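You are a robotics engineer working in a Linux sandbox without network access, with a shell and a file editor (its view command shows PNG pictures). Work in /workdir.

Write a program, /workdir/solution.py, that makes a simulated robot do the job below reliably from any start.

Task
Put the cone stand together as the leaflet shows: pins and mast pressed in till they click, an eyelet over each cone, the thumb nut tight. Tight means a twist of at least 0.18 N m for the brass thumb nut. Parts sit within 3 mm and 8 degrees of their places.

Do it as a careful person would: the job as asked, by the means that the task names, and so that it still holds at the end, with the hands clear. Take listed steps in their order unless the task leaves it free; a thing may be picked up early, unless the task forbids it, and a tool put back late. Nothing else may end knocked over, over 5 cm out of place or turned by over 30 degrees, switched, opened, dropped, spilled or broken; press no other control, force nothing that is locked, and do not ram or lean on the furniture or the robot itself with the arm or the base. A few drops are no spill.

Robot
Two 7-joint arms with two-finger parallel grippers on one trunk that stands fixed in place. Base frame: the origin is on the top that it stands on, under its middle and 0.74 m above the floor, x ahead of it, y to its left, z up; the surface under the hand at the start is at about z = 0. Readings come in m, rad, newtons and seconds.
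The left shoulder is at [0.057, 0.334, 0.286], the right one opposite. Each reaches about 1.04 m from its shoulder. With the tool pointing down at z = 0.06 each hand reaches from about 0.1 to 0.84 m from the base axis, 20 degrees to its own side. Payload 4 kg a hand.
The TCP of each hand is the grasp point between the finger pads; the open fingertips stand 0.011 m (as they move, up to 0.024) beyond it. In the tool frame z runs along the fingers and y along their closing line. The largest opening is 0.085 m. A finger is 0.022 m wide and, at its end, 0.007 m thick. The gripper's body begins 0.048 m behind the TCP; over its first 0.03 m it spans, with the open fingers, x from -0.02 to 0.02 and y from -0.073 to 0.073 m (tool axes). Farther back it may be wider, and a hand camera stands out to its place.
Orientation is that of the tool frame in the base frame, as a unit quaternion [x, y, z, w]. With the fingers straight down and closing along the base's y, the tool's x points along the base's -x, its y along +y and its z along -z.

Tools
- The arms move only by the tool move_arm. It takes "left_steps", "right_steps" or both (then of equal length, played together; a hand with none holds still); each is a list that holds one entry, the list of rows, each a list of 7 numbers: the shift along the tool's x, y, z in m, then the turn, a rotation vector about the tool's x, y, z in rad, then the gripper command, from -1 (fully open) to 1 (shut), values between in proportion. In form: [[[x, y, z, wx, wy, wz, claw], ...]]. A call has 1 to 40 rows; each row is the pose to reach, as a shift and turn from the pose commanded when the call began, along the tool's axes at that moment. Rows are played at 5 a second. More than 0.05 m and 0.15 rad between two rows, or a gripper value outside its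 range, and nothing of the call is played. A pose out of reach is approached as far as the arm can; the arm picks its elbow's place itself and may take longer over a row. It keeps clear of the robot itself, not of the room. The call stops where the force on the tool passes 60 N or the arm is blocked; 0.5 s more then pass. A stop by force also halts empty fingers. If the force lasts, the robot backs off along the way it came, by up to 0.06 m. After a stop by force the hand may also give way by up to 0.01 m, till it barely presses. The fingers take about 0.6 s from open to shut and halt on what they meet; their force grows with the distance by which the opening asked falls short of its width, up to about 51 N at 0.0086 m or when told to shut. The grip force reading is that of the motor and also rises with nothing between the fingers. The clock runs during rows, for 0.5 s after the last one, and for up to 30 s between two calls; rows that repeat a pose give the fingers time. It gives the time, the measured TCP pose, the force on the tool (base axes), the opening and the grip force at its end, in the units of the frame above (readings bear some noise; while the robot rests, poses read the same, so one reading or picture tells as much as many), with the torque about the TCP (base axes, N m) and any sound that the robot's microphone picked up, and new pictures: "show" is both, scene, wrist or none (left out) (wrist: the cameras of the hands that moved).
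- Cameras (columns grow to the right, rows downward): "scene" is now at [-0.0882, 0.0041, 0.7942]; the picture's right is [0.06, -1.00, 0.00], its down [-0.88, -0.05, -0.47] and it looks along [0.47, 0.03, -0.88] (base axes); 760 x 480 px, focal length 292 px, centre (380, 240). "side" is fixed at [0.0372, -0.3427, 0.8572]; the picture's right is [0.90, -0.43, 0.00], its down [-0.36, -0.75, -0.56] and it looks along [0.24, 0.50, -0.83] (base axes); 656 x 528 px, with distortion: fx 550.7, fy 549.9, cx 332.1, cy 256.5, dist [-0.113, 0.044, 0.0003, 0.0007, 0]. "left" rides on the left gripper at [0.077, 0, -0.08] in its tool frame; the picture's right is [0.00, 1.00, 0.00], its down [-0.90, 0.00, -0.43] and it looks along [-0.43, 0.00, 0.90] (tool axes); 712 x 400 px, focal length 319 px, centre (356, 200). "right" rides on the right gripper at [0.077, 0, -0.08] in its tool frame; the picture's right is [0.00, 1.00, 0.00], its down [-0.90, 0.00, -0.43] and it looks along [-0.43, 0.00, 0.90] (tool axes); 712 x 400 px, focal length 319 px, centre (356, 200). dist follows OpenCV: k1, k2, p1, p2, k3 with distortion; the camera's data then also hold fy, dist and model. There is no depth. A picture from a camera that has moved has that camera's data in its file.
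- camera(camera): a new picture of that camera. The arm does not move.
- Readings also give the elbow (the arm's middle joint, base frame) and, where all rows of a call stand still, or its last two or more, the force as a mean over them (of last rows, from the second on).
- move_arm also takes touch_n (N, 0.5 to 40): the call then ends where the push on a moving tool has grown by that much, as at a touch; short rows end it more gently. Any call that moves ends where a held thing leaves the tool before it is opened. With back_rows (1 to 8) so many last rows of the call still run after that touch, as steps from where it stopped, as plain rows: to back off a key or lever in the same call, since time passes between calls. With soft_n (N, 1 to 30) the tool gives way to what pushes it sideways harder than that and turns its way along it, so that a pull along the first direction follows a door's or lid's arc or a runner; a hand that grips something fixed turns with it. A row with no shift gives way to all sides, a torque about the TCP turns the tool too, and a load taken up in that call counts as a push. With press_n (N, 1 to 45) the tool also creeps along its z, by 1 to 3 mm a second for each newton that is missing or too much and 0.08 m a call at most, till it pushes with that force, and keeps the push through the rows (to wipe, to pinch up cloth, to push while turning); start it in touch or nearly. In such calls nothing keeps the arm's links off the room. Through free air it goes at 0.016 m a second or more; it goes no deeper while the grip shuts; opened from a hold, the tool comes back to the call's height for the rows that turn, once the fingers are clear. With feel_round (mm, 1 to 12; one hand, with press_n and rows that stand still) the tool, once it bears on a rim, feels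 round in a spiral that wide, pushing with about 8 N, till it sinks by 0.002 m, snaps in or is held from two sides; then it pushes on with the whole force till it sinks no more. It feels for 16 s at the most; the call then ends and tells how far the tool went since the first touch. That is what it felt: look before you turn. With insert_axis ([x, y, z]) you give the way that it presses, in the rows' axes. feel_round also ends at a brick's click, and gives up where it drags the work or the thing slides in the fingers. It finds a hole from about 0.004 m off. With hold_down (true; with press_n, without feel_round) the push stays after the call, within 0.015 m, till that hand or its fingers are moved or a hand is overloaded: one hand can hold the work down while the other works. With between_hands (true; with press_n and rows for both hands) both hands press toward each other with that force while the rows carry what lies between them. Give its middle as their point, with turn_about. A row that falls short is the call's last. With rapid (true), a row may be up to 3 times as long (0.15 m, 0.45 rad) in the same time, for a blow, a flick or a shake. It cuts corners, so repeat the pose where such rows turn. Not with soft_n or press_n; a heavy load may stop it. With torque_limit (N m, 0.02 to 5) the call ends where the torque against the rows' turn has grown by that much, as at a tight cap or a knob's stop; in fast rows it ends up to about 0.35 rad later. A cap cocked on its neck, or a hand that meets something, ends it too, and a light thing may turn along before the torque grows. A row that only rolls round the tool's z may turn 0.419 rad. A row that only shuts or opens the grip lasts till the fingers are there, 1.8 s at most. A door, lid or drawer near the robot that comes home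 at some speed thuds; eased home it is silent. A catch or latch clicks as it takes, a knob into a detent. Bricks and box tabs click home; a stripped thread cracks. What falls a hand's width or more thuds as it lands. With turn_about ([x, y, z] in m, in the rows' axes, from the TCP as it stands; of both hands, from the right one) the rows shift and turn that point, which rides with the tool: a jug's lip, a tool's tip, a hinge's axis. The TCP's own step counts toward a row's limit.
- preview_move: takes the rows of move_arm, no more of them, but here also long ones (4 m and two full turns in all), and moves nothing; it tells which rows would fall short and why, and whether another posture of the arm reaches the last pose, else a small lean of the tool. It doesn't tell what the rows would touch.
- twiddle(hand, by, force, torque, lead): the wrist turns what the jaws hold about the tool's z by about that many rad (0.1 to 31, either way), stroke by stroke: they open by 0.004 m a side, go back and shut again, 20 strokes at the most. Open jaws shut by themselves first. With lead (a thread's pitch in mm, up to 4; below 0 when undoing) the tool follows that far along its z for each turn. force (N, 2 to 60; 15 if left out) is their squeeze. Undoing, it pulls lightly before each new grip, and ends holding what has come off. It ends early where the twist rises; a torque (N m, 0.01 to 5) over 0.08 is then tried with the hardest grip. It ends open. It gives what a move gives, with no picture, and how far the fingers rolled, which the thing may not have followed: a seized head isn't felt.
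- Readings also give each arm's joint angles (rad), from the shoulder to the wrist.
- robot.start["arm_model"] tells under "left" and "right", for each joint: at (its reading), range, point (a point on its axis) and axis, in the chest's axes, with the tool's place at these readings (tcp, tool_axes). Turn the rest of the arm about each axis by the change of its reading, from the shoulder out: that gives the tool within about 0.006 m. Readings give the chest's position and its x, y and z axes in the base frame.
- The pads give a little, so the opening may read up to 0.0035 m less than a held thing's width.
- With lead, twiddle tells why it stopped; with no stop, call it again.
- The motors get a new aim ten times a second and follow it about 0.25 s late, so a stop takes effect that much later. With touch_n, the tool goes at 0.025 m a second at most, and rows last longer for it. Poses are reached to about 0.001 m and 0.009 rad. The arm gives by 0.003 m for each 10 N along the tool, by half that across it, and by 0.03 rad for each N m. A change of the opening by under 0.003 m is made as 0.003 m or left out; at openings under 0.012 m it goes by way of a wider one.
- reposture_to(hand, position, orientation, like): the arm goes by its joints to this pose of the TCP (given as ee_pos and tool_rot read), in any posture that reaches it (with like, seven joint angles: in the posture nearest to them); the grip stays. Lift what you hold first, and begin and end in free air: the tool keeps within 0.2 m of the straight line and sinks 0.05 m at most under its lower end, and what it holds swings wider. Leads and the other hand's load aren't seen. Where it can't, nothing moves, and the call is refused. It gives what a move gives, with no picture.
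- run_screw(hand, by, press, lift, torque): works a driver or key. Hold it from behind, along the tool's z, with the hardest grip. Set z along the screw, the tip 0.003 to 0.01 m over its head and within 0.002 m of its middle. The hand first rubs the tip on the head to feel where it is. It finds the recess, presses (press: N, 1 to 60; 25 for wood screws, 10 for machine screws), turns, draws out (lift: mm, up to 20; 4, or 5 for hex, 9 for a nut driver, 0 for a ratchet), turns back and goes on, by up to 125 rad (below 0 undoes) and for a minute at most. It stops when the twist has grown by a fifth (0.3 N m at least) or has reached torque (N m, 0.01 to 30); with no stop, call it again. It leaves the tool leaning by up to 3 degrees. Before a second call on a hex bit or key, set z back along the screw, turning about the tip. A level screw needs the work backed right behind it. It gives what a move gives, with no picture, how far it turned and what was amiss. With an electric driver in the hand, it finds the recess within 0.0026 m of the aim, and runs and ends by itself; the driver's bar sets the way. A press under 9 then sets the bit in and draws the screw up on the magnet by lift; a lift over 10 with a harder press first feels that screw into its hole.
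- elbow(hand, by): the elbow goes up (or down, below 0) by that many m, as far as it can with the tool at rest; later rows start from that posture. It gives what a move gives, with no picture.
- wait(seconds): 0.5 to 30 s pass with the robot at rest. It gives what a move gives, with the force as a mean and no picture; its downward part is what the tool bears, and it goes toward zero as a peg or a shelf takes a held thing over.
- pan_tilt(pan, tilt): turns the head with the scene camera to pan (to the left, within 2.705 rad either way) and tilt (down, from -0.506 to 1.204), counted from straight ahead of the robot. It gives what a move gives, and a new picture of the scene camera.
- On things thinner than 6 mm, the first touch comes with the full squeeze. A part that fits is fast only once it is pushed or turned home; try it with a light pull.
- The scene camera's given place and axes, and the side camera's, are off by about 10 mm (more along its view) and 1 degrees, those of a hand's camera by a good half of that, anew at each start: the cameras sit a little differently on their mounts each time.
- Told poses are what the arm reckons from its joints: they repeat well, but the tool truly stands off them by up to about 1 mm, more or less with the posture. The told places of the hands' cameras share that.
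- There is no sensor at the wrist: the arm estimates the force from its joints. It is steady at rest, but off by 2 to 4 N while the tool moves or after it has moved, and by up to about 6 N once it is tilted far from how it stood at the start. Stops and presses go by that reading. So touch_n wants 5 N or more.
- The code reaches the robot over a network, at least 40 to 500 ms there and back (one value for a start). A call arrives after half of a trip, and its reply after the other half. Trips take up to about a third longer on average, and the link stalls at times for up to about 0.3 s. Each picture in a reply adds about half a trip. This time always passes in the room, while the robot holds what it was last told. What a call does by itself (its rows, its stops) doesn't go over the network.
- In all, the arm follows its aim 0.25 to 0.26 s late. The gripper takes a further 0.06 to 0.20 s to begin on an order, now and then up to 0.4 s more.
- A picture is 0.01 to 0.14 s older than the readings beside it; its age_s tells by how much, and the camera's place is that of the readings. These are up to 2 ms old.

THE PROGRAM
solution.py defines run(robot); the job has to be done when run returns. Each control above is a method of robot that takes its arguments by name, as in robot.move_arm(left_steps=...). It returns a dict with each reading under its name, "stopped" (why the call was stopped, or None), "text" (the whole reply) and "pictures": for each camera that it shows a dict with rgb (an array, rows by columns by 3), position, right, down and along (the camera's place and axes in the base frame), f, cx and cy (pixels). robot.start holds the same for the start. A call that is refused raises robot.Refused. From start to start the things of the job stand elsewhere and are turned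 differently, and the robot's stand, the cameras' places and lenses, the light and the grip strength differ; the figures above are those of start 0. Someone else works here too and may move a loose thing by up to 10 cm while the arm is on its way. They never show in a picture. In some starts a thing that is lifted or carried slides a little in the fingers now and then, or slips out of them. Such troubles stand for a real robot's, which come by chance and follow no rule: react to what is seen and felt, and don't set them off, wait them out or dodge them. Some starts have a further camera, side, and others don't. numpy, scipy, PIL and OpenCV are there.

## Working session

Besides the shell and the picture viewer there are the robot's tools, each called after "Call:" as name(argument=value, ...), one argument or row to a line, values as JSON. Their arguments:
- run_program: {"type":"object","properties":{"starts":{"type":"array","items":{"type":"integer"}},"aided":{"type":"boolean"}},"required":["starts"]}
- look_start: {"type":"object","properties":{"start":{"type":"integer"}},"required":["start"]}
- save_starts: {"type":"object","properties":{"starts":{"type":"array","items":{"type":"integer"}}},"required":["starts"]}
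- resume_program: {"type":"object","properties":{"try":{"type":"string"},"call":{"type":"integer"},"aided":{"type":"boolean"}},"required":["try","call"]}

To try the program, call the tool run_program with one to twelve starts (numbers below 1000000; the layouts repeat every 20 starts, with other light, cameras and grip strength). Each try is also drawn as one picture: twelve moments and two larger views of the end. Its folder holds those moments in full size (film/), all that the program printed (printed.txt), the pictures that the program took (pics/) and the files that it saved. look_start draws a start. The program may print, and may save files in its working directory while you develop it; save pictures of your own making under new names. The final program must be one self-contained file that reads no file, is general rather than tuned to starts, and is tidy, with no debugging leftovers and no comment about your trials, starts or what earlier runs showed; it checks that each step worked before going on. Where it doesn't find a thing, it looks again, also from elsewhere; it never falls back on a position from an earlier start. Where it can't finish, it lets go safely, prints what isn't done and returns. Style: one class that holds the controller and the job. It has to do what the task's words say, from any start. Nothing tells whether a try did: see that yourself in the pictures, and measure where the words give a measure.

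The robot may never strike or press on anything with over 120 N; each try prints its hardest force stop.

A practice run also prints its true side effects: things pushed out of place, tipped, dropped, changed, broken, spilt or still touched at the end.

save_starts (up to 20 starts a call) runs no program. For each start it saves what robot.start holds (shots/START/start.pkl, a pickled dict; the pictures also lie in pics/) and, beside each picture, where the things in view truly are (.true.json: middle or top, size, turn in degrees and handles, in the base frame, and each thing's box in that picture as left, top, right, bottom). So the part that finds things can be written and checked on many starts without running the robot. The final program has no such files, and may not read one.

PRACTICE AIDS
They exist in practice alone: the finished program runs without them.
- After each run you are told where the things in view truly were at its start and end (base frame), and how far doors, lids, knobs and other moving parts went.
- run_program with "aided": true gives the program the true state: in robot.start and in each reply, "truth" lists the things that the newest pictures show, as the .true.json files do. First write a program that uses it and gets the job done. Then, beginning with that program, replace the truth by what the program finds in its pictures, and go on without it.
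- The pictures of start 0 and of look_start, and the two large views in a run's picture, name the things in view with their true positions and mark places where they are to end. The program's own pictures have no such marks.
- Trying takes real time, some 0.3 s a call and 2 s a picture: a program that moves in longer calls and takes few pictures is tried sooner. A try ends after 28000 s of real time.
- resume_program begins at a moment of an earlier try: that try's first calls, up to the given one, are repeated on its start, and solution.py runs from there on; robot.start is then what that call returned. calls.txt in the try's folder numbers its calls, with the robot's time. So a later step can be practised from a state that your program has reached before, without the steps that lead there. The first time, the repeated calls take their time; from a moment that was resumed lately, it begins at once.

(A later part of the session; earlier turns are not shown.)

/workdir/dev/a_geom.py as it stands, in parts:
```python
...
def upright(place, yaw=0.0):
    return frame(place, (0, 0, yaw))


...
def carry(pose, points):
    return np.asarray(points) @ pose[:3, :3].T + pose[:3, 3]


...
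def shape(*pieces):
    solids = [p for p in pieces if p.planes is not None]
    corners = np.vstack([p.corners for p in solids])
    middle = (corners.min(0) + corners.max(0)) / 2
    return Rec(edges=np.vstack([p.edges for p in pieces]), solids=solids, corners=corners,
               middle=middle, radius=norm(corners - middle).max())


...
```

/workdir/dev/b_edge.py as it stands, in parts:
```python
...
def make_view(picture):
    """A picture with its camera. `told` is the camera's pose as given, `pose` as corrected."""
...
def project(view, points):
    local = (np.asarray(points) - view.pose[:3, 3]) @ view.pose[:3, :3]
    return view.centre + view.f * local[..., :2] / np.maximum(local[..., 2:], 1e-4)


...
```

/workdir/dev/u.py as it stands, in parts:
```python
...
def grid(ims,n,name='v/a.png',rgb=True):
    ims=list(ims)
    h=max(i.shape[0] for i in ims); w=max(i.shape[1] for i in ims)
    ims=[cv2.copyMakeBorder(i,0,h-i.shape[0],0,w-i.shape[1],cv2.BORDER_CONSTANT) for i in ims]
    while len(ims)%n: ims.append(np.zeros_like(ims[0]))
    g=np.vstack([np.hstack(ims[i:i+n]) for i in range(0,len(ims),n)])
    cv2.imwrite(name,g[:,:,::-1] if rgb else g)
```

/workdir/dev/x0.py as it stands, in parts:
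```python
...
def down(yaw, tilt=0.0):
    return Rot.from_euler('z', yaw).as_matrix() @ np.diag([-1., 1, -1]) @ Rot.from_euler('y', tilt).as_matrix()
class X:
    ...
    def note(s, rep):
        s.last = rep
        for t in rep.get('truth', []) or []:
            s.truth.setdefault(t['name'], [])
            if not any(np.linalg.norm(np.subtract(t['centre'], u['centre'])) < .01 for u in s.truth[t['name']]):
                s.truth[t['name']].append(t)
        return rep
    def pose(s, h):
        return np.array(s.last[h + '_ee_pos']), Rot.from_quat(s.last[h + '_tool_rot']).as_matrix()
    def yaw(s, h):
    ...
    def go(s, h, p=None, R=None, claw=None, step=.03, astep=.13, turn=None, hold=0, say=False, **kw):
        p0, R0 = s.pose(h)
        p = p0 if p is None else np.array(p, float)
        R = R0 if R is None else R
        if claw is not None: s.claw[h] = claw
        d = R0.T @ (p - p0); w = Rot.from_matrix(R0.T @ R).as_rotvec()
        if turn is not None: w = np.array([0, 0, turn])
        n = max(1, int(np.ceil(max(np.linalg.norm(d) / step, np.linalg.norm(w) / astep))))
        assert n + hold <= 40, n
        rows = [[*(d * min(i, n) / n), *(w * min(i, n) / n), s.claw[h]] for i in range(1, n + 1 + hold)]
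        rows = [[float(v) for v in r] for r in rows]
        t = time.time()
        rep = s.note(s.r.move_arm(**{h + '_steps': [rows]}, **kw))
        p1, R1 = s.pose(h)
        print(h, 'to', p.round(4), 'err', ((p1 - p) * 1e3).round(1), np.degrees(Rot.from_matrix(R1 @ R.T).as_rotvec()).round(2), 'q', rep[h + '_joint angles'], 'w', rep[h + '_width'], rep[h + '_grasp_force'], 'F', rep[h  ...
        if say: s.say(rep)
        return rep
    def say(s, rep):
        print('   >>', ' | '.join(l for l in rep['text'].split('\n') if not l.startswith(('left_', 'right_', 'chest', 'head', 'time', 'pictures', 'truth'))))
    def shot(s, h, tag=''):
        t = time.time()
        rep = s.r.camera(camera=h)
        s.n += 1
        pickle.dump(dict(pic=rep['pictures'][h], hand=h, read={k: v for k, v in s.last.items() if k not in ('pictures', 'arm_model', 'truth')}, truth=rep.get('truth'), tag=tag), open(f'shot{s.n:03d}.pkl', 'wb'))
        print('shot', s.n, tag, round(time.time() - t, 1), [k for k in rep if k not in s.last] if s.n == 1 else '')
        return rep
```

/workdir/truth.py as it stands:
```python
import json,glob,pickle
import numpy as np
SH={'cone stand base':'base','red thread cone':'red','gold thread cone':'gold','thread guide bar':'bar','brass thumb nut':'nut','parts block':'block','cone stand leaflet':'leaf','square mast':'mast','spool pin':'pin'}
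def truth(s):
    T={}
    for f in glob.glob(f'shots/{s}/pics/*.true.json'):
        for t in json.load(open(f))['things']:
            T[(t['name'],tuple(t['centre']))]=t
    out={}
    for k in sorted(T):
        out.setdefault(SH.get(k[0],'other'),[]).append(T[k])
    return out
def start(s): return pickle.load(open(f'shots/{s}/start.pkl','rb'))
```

View /workdir/v/a.png

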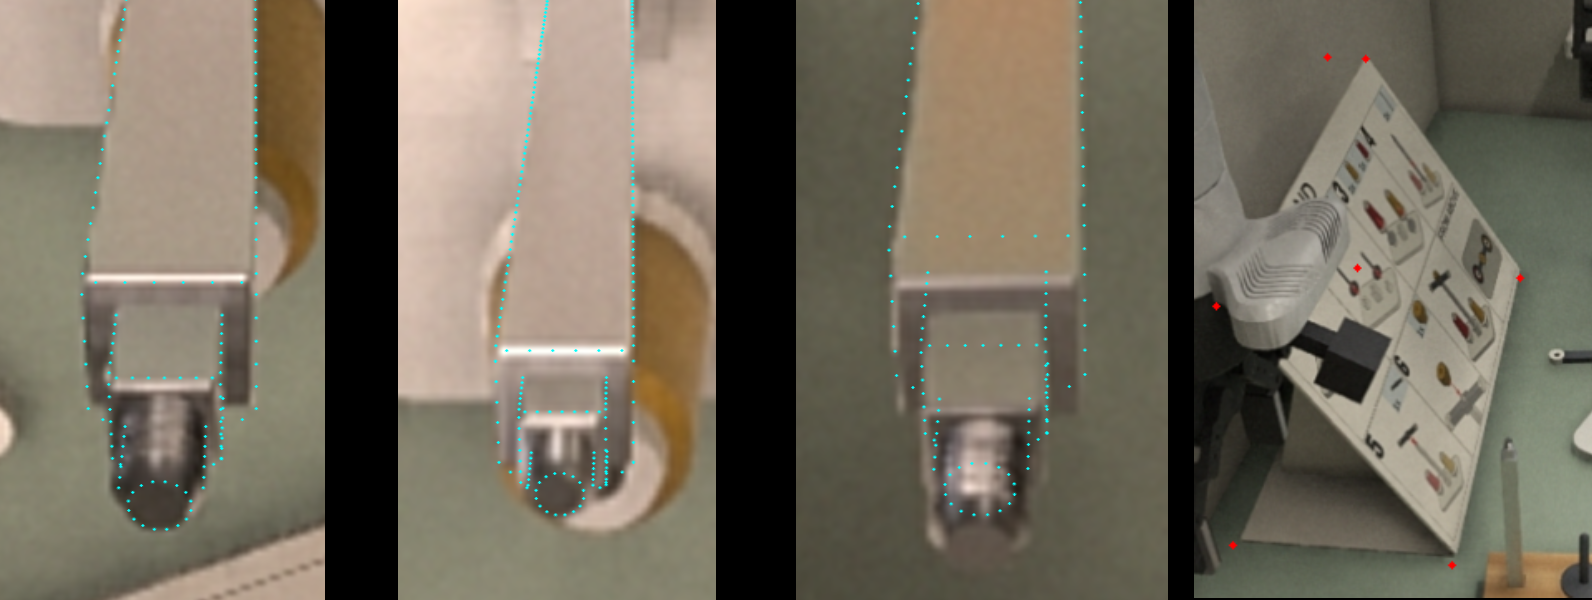

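```bash
cd /workdir
cat > c1.py <<'E'
exec(open('/workdir/dev/a_geom.py').read()+open('/workdir/dev/b_edge.py').read())
from truth import *
from dev.u import grid
def relative(rgb):
    light=np.log(cv2.GaussianBlur(rgb.astype(np.float32),(0,0),0.8)+8)
    r,g,b=cv2.split(light);tone=cv2.merge([g*.5+r*.3+b*.2,r-g,g-b])
    small=cv2.resize(tone,None,fx=.125,fy=.125,interpolation=cv2.INTER_AREA)
    green=small[...,2]*.6-small[...,1]
    ok=(small[...,0]>np.percentile(small[...,0],75)-.9)&(small[...,2]<np.median(small[...,2])+.25)
    anchor=np.percentile(green[ok],85)
    ref=np.median(small[ok&(abs(green-anchor)<.03)],0)
    loc=np.broadcast_to(ref,small.shape)
    for sg in (10,5):
        d=(small-loc)/[.45,.045,.05]
        w=np.exp(-.5*(d*d).sum(2)).astype(np.float32)
        loc=(cv2.GaussianBlur(small*w[...,None],(0,0),sg)+.01*loc)/(cv2.GaussianBlur(w,(0,0),sg)[...,None]+.01)
    return tone-cv2.resize(loc.astype(np.float32),tone.shape[1::-1])
if __name__=='__main__':
  out=[]
  for s in (0,1,3,4,5,8,11,13,16):
    d=start(s)
    for c in ('scene','right'):
        x=relative(d['pictures'][c]['rgb'])
        im=np.clip(128+np.stack([x[...,1]*300,x[...,0]*100,-x[...,2]*300],-1),0,255).astype(np.uint8)
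        out.append(cv2.resize(im,(475,290),interpolation=cv2.INTER_AREA))
  grid(out,4)
  st={}
  for s in range(20):
    d=start(s);T=truth(s)
    for c in ('scene','right','left'):
        v=make_view(d['pictures'][c]);x=relative(v.rgb)
        seen={tuple(t['centre']) for t in json.load(open(f'shots/{s}/pics/000_{c}.true.json'))['things']}
        for k,loc in (('red',[0,0,.03]),('gold',[0,0,.03]),('nut',[0,0,.012]),('base',[.0,.03,.01]),('base',[.0,-.03,.01]),('block',[.027,.0,.032]),('leaf',[0,-.02,.133]),('leaf',[.05,-.05,.08]),('bar',[.025,0,.008]),('pin',[0,0,.035])):
            if k not in T or tuple(T[k][0]['centre']) not in seen: continue
            t=T[k][0];p=project(v,carry(upright([*t['centre'][:2],0],np.radians(t['yaw'])),loc)).astype(int)
            r=14 if k in('red','gold','nut','bar','pin') else 5
            if (p<r).any() or (p>v.size-r).any(): continue
            w=x[p[1]-r:p[1]+r,p[0]-r:p[0]+r].reshape(-1,3)
            key={'red':-w[:,1],'gold':-w[:,2],'nut':-w[:,2],'bar':w[:,0],'pin':w[:,0]}.get(k)
            if key is not None: w=w[np.argsort(key)[:25 if c=='scene' else 90]]
            st.setdefault((k,c=='scene'),[]).append(np.median(w,0))
  np.set_printoptions(precision=2,suppress=True)
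  for k,v in sorted(st.items()): print(k,len(v),*np.percentile(v,[5,50,95],axis=0).T)
E
python3 c1.py
cat dev/x0.py > solution.py; cat >> solution.py <<'E'
def run(robot):
    x = X(robot)
    def rp(h, p, yaw, like):
        t0 = x.last['time']; t = time.time()
        try:
            rep = x.note(robot.reposture_to(hand=h, position=p, orientation=Rot.from_matrix(down(yaw)).as_quat().tolist(), like=like))
            print(h, p, like, '->', rep[h + '_ee_pos'], rep[h + '_tool_rot'], rep[h + '_joint angles'], round(rep['time'] - t0, 1), round(time.time() - t, 1)); x.say(rep)
        except robot.Refused as e:
            print(h, p, 'refused', e)
    rp('left', [.30, .40, .40], 1.5, [-.28, -.1, 0, 1.9, 0, 1.3, 1.9])
    rp('right', [.30, .05, .25], -.5, [1., .3, 0, 1.7, 0, 1.1, 1.6])
    rp('right', [.30, .05, .25], 2.0, [1., .3, 0, 1.7, 0, 1.1, -2.1])
    rp('right', [.30, .05, .25], 0.5, [1., .3, 0, 1.7, 0, 1.1, 2.6])
    rp('right', [.30, .05, .12], 0.5, [1., .5, 0, 1.7, 0, 0.9, 2.6])
    rp('right', [.30, .05, .15], 0.5, [1.5, .6, .8, 1.7, -.6, 0.9, 2.9])
    rp('right', [.32, -.34, .15], -1.3, [0, .1, 0, 2.3, 0, .7, 1.8])
    rp('right', [.14, .05, .15], 0.3, [1.36, .3, 0, 2., 0, .8, 2.1])
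    for p in ([.12, 0, .03], [.10, 0, .03], [.08, 0, .03], [.055, .107, .03], [0, .15, .03], [.1, -.13, .03], [.1, .25, .03], [.002, -.211, .045]):
        p0, R0 = x.pose('right')
        print(p, robot.preview_move(right_steps=[[[*map(float, R0.T @ (np.array([p[0], p[1], .15]) - p0)), 0, 0, 0, -1], [*map(float, R0.T @ (p - p0)), 0, 0, 0, -1]]])['text'])
    rp('right', [.28, -.40, .40], -1.5, [-.3, -.1, 0, 1.9, 0, 1.3, 1.9])
    rp('left', [.12, -.13, .15], 0, [1.44, .5, 0, 1.8, 0, .8, 1.7])
    rp('left', [.002, -.211, .15], 0, [1.3, .8, -.6, 1.5, .3, .8, 1.7])
    x.shot('scene'); x.shot('side')
E
```

```text
('bar', False) 6 [-0.65 -0.53 -0.35] [0.02 0.04 0.05] [-0.1  -0.1  -0.04]
('bar', True) 20 [-0.81 -0.58 -0.48] [0.02 0.03 0.05] [-0.12 -0.09 -0.06]
('base', False) 27 [0.26 0.35 0.41] [0.05 0.07 0.08] [-0.07 -0.06 -0.05]
('base', True) 40 [0.2  0.32 0.36] [0.07 0.08 0.09] [-0.08 -0.07 -0.06]
('block', False) 29 [-0.25  0.08  0.17] [0.23 0.28 0.31] [0.14 0.22 0.24]
('block', True) 19 [-0.58 -0.11 -0.02] [0.14 0.29 0.31] [-0.04  0.22  0.25]
('gold', False) 17 [-0.41 -0.27 -0.1 ] [0.27 0.29 0.3 ] [0.6  0.69 0.76]
('gold', True) 20 [-0.45 -0.3  -0.17] [0.28 0.29 0.3 ] [0.66 0.73 0.78]
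('leaf', False) 56 [-0.27  0.1   0.2 ] [0.   0.02 0.06] [-0.03 -0.01 -0.  ]
('leaf', True) 40 [-0.22  0.21  0.38] [0.05 0.08 0.1 ] [-0.04 -0.03 -0.01]
('nut', False) 12 [-0.94 -0.63  0.15] [0.3  0.33 0.35] [0.89 0.94 1.09]
('nut', True) 20 [-0.82 -0.68 -0.05] [0.28 0.31 0.34] [0.71 0.79 0.91]
('pin', False) 19 [-1.28 -0.99 -0.68] [0.05 0.06 0.1 ] [-0.13 -0.11 -0.05]
('pin', True) 20 [-0.99 -0.84 -0.74] [0.05 0.06 0.08] [-0.14 -0.12 -0.09]
('red', False) 15 [-0.97 -0.88 -0.57] [0.85 1.09 1.16] [-0.14 -0.12 -0.09]
('red', True) 20 [-0.96 -0.86 -0.59] [0.82 1.08 1.15] [-0.15 -0.11 -0.06]
```

Call:
run_program(
  starts=[3],
  aided=true,
)

```text
start 3: the program ran to its end; ended at 72 s after 21 calls; force stops 0; side effects: none; picture: runs/008_start3/film.png
truly, at the start (base frame, m): cone stand base middle [0.296, 0.057, 0.018], turned 159.0 degrees; red thread cone middle [0.383, -0.228, 0.033], turned 2.0 degrees; gold thread cone middle [0.268, -0.126, 0.033], turned 73.0 degrees; thread guide bar middle [0.372, -0.062, 0.005], turned -168.0 degrees; spool pin middle [0.295, 0.246, 0.057], turned 97.0 degrees; spool pin middle [0.349, 0.253, 0.057], turned 97.0 degrees; square mast middle [0.404, 0.26, 0.101], turned -83.0 degrees; brass thumb nut middle [0.318, -0.341, 0.009], turned 83.0 degrees; blue large triangle patch middle [0.506, 0.54, 0.01], turned -88.0 degrees; blue large triangle patch middle [0.426, 0.52, 0.01], turned -88.0 degrees; cone stand leaflet middle [0.576, 0.017, 0.133], turned -86.0 degrees; yellow large triangle patch middle [0.341, 0.55, 0.01], turned -93.0 degrees; parts block middle [0.349, 0.253, 0.016], turned 7.0 degrees; yellow large triangle patch middle [0.426, 0.65, 0.01], turned -93.0 degrees; red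 small triangle patch middle [0.261, 0.496, 0.01], turned -90.0 degrees; red small triangle patch middle [0.261, 0.581, 0.01], turned -90.0 degrees
truly, at the end (base frame, m): cone stand base middle [0.296, 0.057, 0.018], turned 159.0 degrees; red thread cone middle [0.383, -0.228, 0.033], turned 2.0 degrees; gold thread cone middle [0.268, -0.126, 0.033], turned 73.0 degrees; thread guide bar middle [0.372, -0.062, 0.005], turned -168.0 degrees; spool pin middle [0.295, 0.246, 0.057], turned 97.0 degrees; spool pin middle [0.349, 0.253, 0.057], turned 97.0 degrees; square mast middle [0.404, 0.26, 0.101], turned -83.0 degrees; brass thumb nut middle [0.318, -0.341, 0.009], turned 83.0 degrees
, 0.003] [0.944, 0.384, -0.087, 1.569, 0.038, 1.185, 2.601] 14.6 6.6
   >> 
right [0.3, 0.05, 0.12] [1.0, 0.5, 0, 1.7, 0, 0.9, 2.6] -> [0.3001, 0.05, 0.1201] [-0.247, 0.969, -0.001, 0.001] [0.951, 0.553, -0.082, 1.772, 0.063, 0.819, 2.578] 2.0 1.1
   >> 
right [0.3, 0.05, 0.15] [1.5, 0.6, 0.8, 1.7, -0.6, 0.9, 2.9] -> [0.3, 0.0501, 0.1498] [-0.248, 0.969, -0.001, 0.0] [1.428, 0.555, 0.628, 1.752, -0.386, 0.962, 2.997] 2.7 1.2
   >> 
right [0.32, -0.34, 0.15] [0, 0.1, 0, 2.3, 0, 0.7, 1.8] -> [0.3198, -0.3398, 0.1502] [0.604, 0.797, 0.001, 0.0] [-0.052, 0.143, -0.007, 2.309, -0.002, 0.689, 1.892] 4.7 2.2
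   >> 
right [0.14, 0.05, 0.15] [1.36, 0.3, 0, 2.0, 0, 0.8, 2.1] -> [0.1395, 0.0501, 0.1501] [-0.15, 0.989, -0.001, -0.002] [1.321, 0.393, -0.051, 1.934, 0.024, 0.82, 2.056] 4.4 2.4
   >> 
[0.12, 0, 0.03] every row is in reach
[0.1, 0, 0.03] every row is in reach
[0.08, 0, 0.03] right hand would fall short: row 2 (row 2: the arm would meet the robot's body; short by 0.065 m and 0.0 rad; no clear posture reaches the last pose from here; it does with the tool turned by [-0.07, 0.244, 0.0] rad about the base axes)
[0.055, 0.107, 0.03] every row is in reach
[0, 0.15, 0.03] every row is in reach
[0.1, -0.13, 0.03] right hand would fall short: row 2 (row 2: joint 4 at its end (1 is at the shoulder); short by 0.066 m and 0.0 rad; no clear posture reaches the last pose from here; it does with the tool turned by [-0.244, -0.07, 0.0] rad about the base axes)
[0.1, 0.25, 0.03] right hand would fall short: row 1, 2 (row 1: the arm would meet the robot's body; short by 0.042 m and 0.0 rad; no clear posture reaches the last pose from here)
[0.002, -0.211, 0.045] right hand would fall short: row 1, 2 (row 1: joint 4 at its end (1 is at the shoulder); short by 0.046 m and 0.0 rad; no clear posture reaches the last pose from here; it does with the tool turned by [-0.506, -0.157, 0.0] rad about the base axes)
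right [0.28, -0.4, 0.4] [-0.3, -0.1, 0, 1.9, 0, 1.3, 1.9] -> [0.2801, -0.4004, 0.4005] [0.681, 0.733, 0.001, -0.003] [-0.243, -0.197, 0.058, 1.731, 0.009, 1.611, 1.943] 6.9 2.1
   >> 
left [0.12, -0.13, 0.15] [1.44, 0.5, 0, 1.8, 0, 0.8, 1.7] -> [0.1202, -0.1295, 0.15] [-0.002, 1.0, -0.001, 0.0] [1.396, 0.531, -0.061, 1.688, 0.038, 0.922, 1.665] 5.1 2.5
   >> 
left [0.002, -0.211, 0.15] [1.3, 0.8, -0.6, 1.5, 0.3, 0.8, 1.7] -> [0.0013, -0.2111, 0.1495] [0.002, 1.0, 0.0, 0.0] [1.492, 0.721, -0.332, 1.37, 0.246, 1.091, 1.283] 2.1 1.1
   >> 
shot 1  0.7 ['taken']
shot 2  0.8
```

View /workdir/v/a.png

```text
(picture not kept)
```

```bash
cd /workdir; cut -c1-260 runs/008_start3/printed.txt | head -28; grep -c . runs/008_start3/calls.txt
```

```text
left [0.3, 0.4, 0.4] [-0.28, -0.1, 0, 1.9, 0, 1.3, 1.9] -> [0.3, 0.3999, 0.4] [-0.683, 0.731, -0.002, 0.0] [-0.213, -0.157, 0.063, 1.702, 0.009, 1.593, 1.915] 14.2 6.0
   >> 
right [0.3, 0.05, 0.25] [1.0, 0.3, 0, 1.7, 0, 1.1, 1.6] -> [0.3, 0.0506, 0.25] [0.247, 0.969, 0.002, 0.0] [1.038, 0.38, 0.047, 1.569, -0.021, 1.189, 1.656] 2.9 1.4
   >> 
right [0.3, 0.05, 0.25] [1.0, 0.3, 0, 1.7, 0, 1.1, -2.1] -> [0.3001, 0.0502, 0.2499] [0.842, -0.54, 0.001, -0.001] [1.033, 0.382, 0.038, 1.569, -0.014, 1.189, -2.133] 11.9 5.0
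   >> 
right [0.3, 0.05, 0.25] [1.0, 0.3, 0, 1.7, 0, 1.1, 2.6] -> [0.3001, 0.0498, 0.2499] [-0.246, 0.969, 0.001, 0.003] [0.944, 0.384, -0.087, 1.569, 0.038, 1.185, 2.601] 14.6 6.6
   >> 
right [0.3, 0.05, 0.12] [1.0, 0.5, 0, 1.7, 0, 0.9, 2.6] -> [0.3001, 0.05, 0.1201] [-0.247, 0.969, -0.001, 0.001] [0.951, 0.553, -0.082, 1.772, 0.063, 0.819, 2.578] 2.0 1.1
   >> 
right [0.3, 0.05, 0.15] [1.5, 0.6, 0.8, 1.7, -0.6, 0.9, 2.9] -> [0.3, 0.0501, 0.1498] [-0.248, 0.969, -0.001, 0.0] [1.428, 0.555, 0.628, 1.752, -0.386, 0.962, 2.997] 2.7 1.2
   >> 
right [0.32, -0.34, 0.15] [0, 0.1, 0, 2.3, 0, 0.7, 1.8] -> [0.3198, -0.3398, 0.1502] [0.604, 0.797, 0.001, 0.0] [-0.052, 0.143, -0.007, 2.309, -0.002, 0.689, 1.892] 4.7 2.2
   >> 
right [0.14, 0.05, 0.15] [1.36, 0.3, 0, 2.0, 0, 0.8, 2.1] -> [0.1395, 0.0501, 0.1501] [-0.15, 0.989, -0.001, -0.002] [1.321, 0.393, -0.051, 1.934, 0.024, 0.82, 2.056] 4.4 2.4
   >> 
[0.12, 0, 0.03] every row is in reach
[0.1, 0, 0.03] every row is in reach
[0.08, 0, 0.03] right hand would fall short: row 2 (row 2: the arm would meet the robot's body; short by 0.065 m and 0.0 rad; no clear posture reaches the last pose from here; it does with the tool turned by [-0.07, 0.244, 0.0] rad about the base axes)
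[0.055, 0.107, 0.03] every row is in reach
[0, 0.15, 0.03] every row is in reach
[0.1, -0.13, 0.03] right hand would fall short: row 2 (row 2: joint 4 at its end (1 is at the shoulder); short by 0.066 m and 0.0 rad; no clear posture reaches the last pose from here; it does with the tool turned by [-0.244, -0.07, 0.0] rad about the base axe
[0.1, 0.25, 0.03] right hand would fall short: row 1, 2 (row 1: the arm would meet the robot's body; short by 0.042 m and 0.0 rad; no clear posture reaches the last pose from here)
[0.002, -0.211, 0.045] right hand would fall short: row 1, 2 (row 1: joint 4 at its end (1 is at the shoulder); short by 0.046 m and 0.0 rad; no clear posture reaches the last pose from here; it does with the tool turned by [-0.506, -0.157, 0.0] rad about the 
right [0.28, -0.4, 0.4] [-0.3, -0.1, 0, 1.9, 0, 1.3, 1.9] -> [0.2801, -0.4004, 0.4005] [0.681, 0.733, 0.001, -0.003] [-0.243, -0.197, 0.058, 1.731, 0.009, 1.611, 1.943] 6.9 2.1
   >> 
left [0.12, -0.13, 0.15] [1.44, 0.5, 0, 1.8, 0, 0.8, 1.7] -> [0.1202, -0.1295, 0.15] [-0.002, 1.0, -0.001, 0.0] [1.396, 0.531, -0.061, 1.688, 0.038, 0.922, 1.665] 5.1 2.5
   >> 
21
```

```bash
cd /workdir; ls; ls dev runs; cat dev/a_geom.py
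```

```text
c1.py
dev
lay.py
lst.py
m1.py
m2.py
m3.py
m4.py
pics
runs
shots
solution.py
start0
truth.py
v
dev:
a_geom.py
b_edge.py
meas.py
u.py
x0.py
x_assembly.py

runs:
002_start3
003_start3
004_start3
005_start3
006_start3
007_start3
008_start3
from types import SimpleNamespace as Rec

import cv2
import numpy as np
from scipy.spatial.transform import Rotation

MM = 0.001
UP = np.array([0.0, 0.0, 1.0])


# ---------------------------------------------------------------- poses (4 x 4 matrices)

def frame(place=(0, 0, 0), turn=(0, 0, 0)):
    """Pose from a position and a rotation vector."""
    pose = np.eye(4)
    pose[:3, :3] = cv2.Rodrigues(np.array(turn, float))[0]
    pose[:3, 3] = place
    return pose


def upright(place, yaw=0.0):
    return frame(place, (0, 0, yaw))


def inverse(pose):
    out = np.eye(4)
    out[:3, :3] = pose[:3, :3].T
    out[:3, 3] = -pose[:3, 3] @ pose[:3, :3]
    return out


def carry(pose, points):
    return np.asarray(points) @ pose[:3, :3].T + pose[:3, 3]


def shifted(pose, by):
    """The pose moved along the base's axes."""
    out = pose.copy()
    out[:3, 3] += by
    return out


def turn_of(matrix):
    return Rotation.from_matrix(matrix[:3, :3]).as_rotvec()


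def heading(pose):
    return np.arctan2(pose[1, 0] - pose[0, 1], pose[0, 0] + pose[1, 1])


def lean(pose):
    return np.arccos(np.clip(pose[2, 2], -1, 1))


def wrap(angle, period=2 * np.pi):
    return (angle + period / 2) % period - period / 2


def unit(vector):
    return vector / np.maximum(np.linalg.norm(vector, axis=-1, keepdims=True), 1e-12)


def norm(vector):
    return np.linalg.norm(vector, axis=-1)


# ---------------------------------------------------------------- shapes (drawn in mm)

def ring(radius, x=0.0, sides=32):
    angle = np.arange(sides) * 2 * np.pi / sides
    return np.c_[x + radius * np.cos(angle), radius * np.sin(angle)]


def oblong(length, width, x=0.0, y=0.0, corner=0.0):
    signs = np.array([(1, 1), (-1, 1), (-1, -1), (1, -1)])
    points = signs * [length / 2 - corner, width / 2 - corner] + [x, y]
    if not corner:
        return points
    angle = (np.arange(4)[:, None] + np.linspace(0, 1, 7)) * np.pi / 2
    return (points[:, None] + corner * np.stack([np.cos(angle), np.sin(angle)], -1)).reshape(-1, 2)


def piece(foot, z0, z1, top=None, trust=(0, 0, 0), step=2.5):
    """A convex solid between two outlines. trust weighs its lower, side and upper edges.

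    An edge sample is: point, direction, the normals of its two faces, weight, is a crease.
    """
    low = np.c_[foot, np.full(len(foot), z0)] * MM
    high = np.c_[foot if top is None else top, np.full(len(foot), z1)] * MM
    walls = unit(np.cross(np.roll(low, -1, 0) - low, high - low))
    normals = np.vstack([walls, UP, -UP])
    planes = np.c_[normals, (normals * np.vstack([low, high[0], low[0]])).sum(1)]
    samples = []
    for i, wall in enumerate(walls):
        j = (i + 1) % len(walls)
        for a, b, other, weight, crease in ((low[i], low[j], -UP, trust[0], True),
                                            (low[i], high[i], walls[i - 1], trust[1], len(walls) == 4),
                                            (high[i], high[j], UP, trust[2], True)):
            count = max(1, round(norm(b - a) / (step * MM))) if weight else 0
            for t in (np.arange(count) + 0.5) / max(count, 1):
                samples.append(np.r_[a + t * (b - a), unit(b - a), wall, other, weight, crease])
    return Rec(planes=planes, corners=np.vstack([low, high]), edges=np.reshape(samples, (-1, 14)))


def mouth(outline, z, trust=1.0, step=1.5):
    """The rim of a hole: edges without a solid."""
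    edges = piece(outline, z - 1, z, trust=(0, 0, trust), step=step).edges
    edges[:, 6:9] = UP
    return Rec(planes=None, corners=None, edges=edges)


def shape(*pieces):
    solids = [p for p in pieces if p.planes is not None]
    corners = np.vstack([p.corners for p in solids])
    middle = (corners.min(0) + corners.max(0)) / 2
    return Rec(edges=np.vstack([p.edges for p in pieces]), solids=solids, corners=corners,
               middle=middle, radius=norm(corners - middle).max())


def hidden(points, eye, body, margin=-0.3 * MM):
    """Which points the body hides from the eye; all in the body's frame."""
    out = np.zeros(len(points), bool)
    for solid in body.solids:
        normals, offsets = solid.planes[:, :3], solid.planes[:, 3] + margin
        gap = offsets - normals @ eye
        slope = (points - eye) @ normals.T
        slope[np.abs(slope) < 1e-12] = 1e-12
        cross = gap / slope
        enter = np.where(slope < 0, cross, 0).max(1)
        leave = np.where(slope > 0, cross, 1).min(1)
        out |= enter < leave
    return out
```

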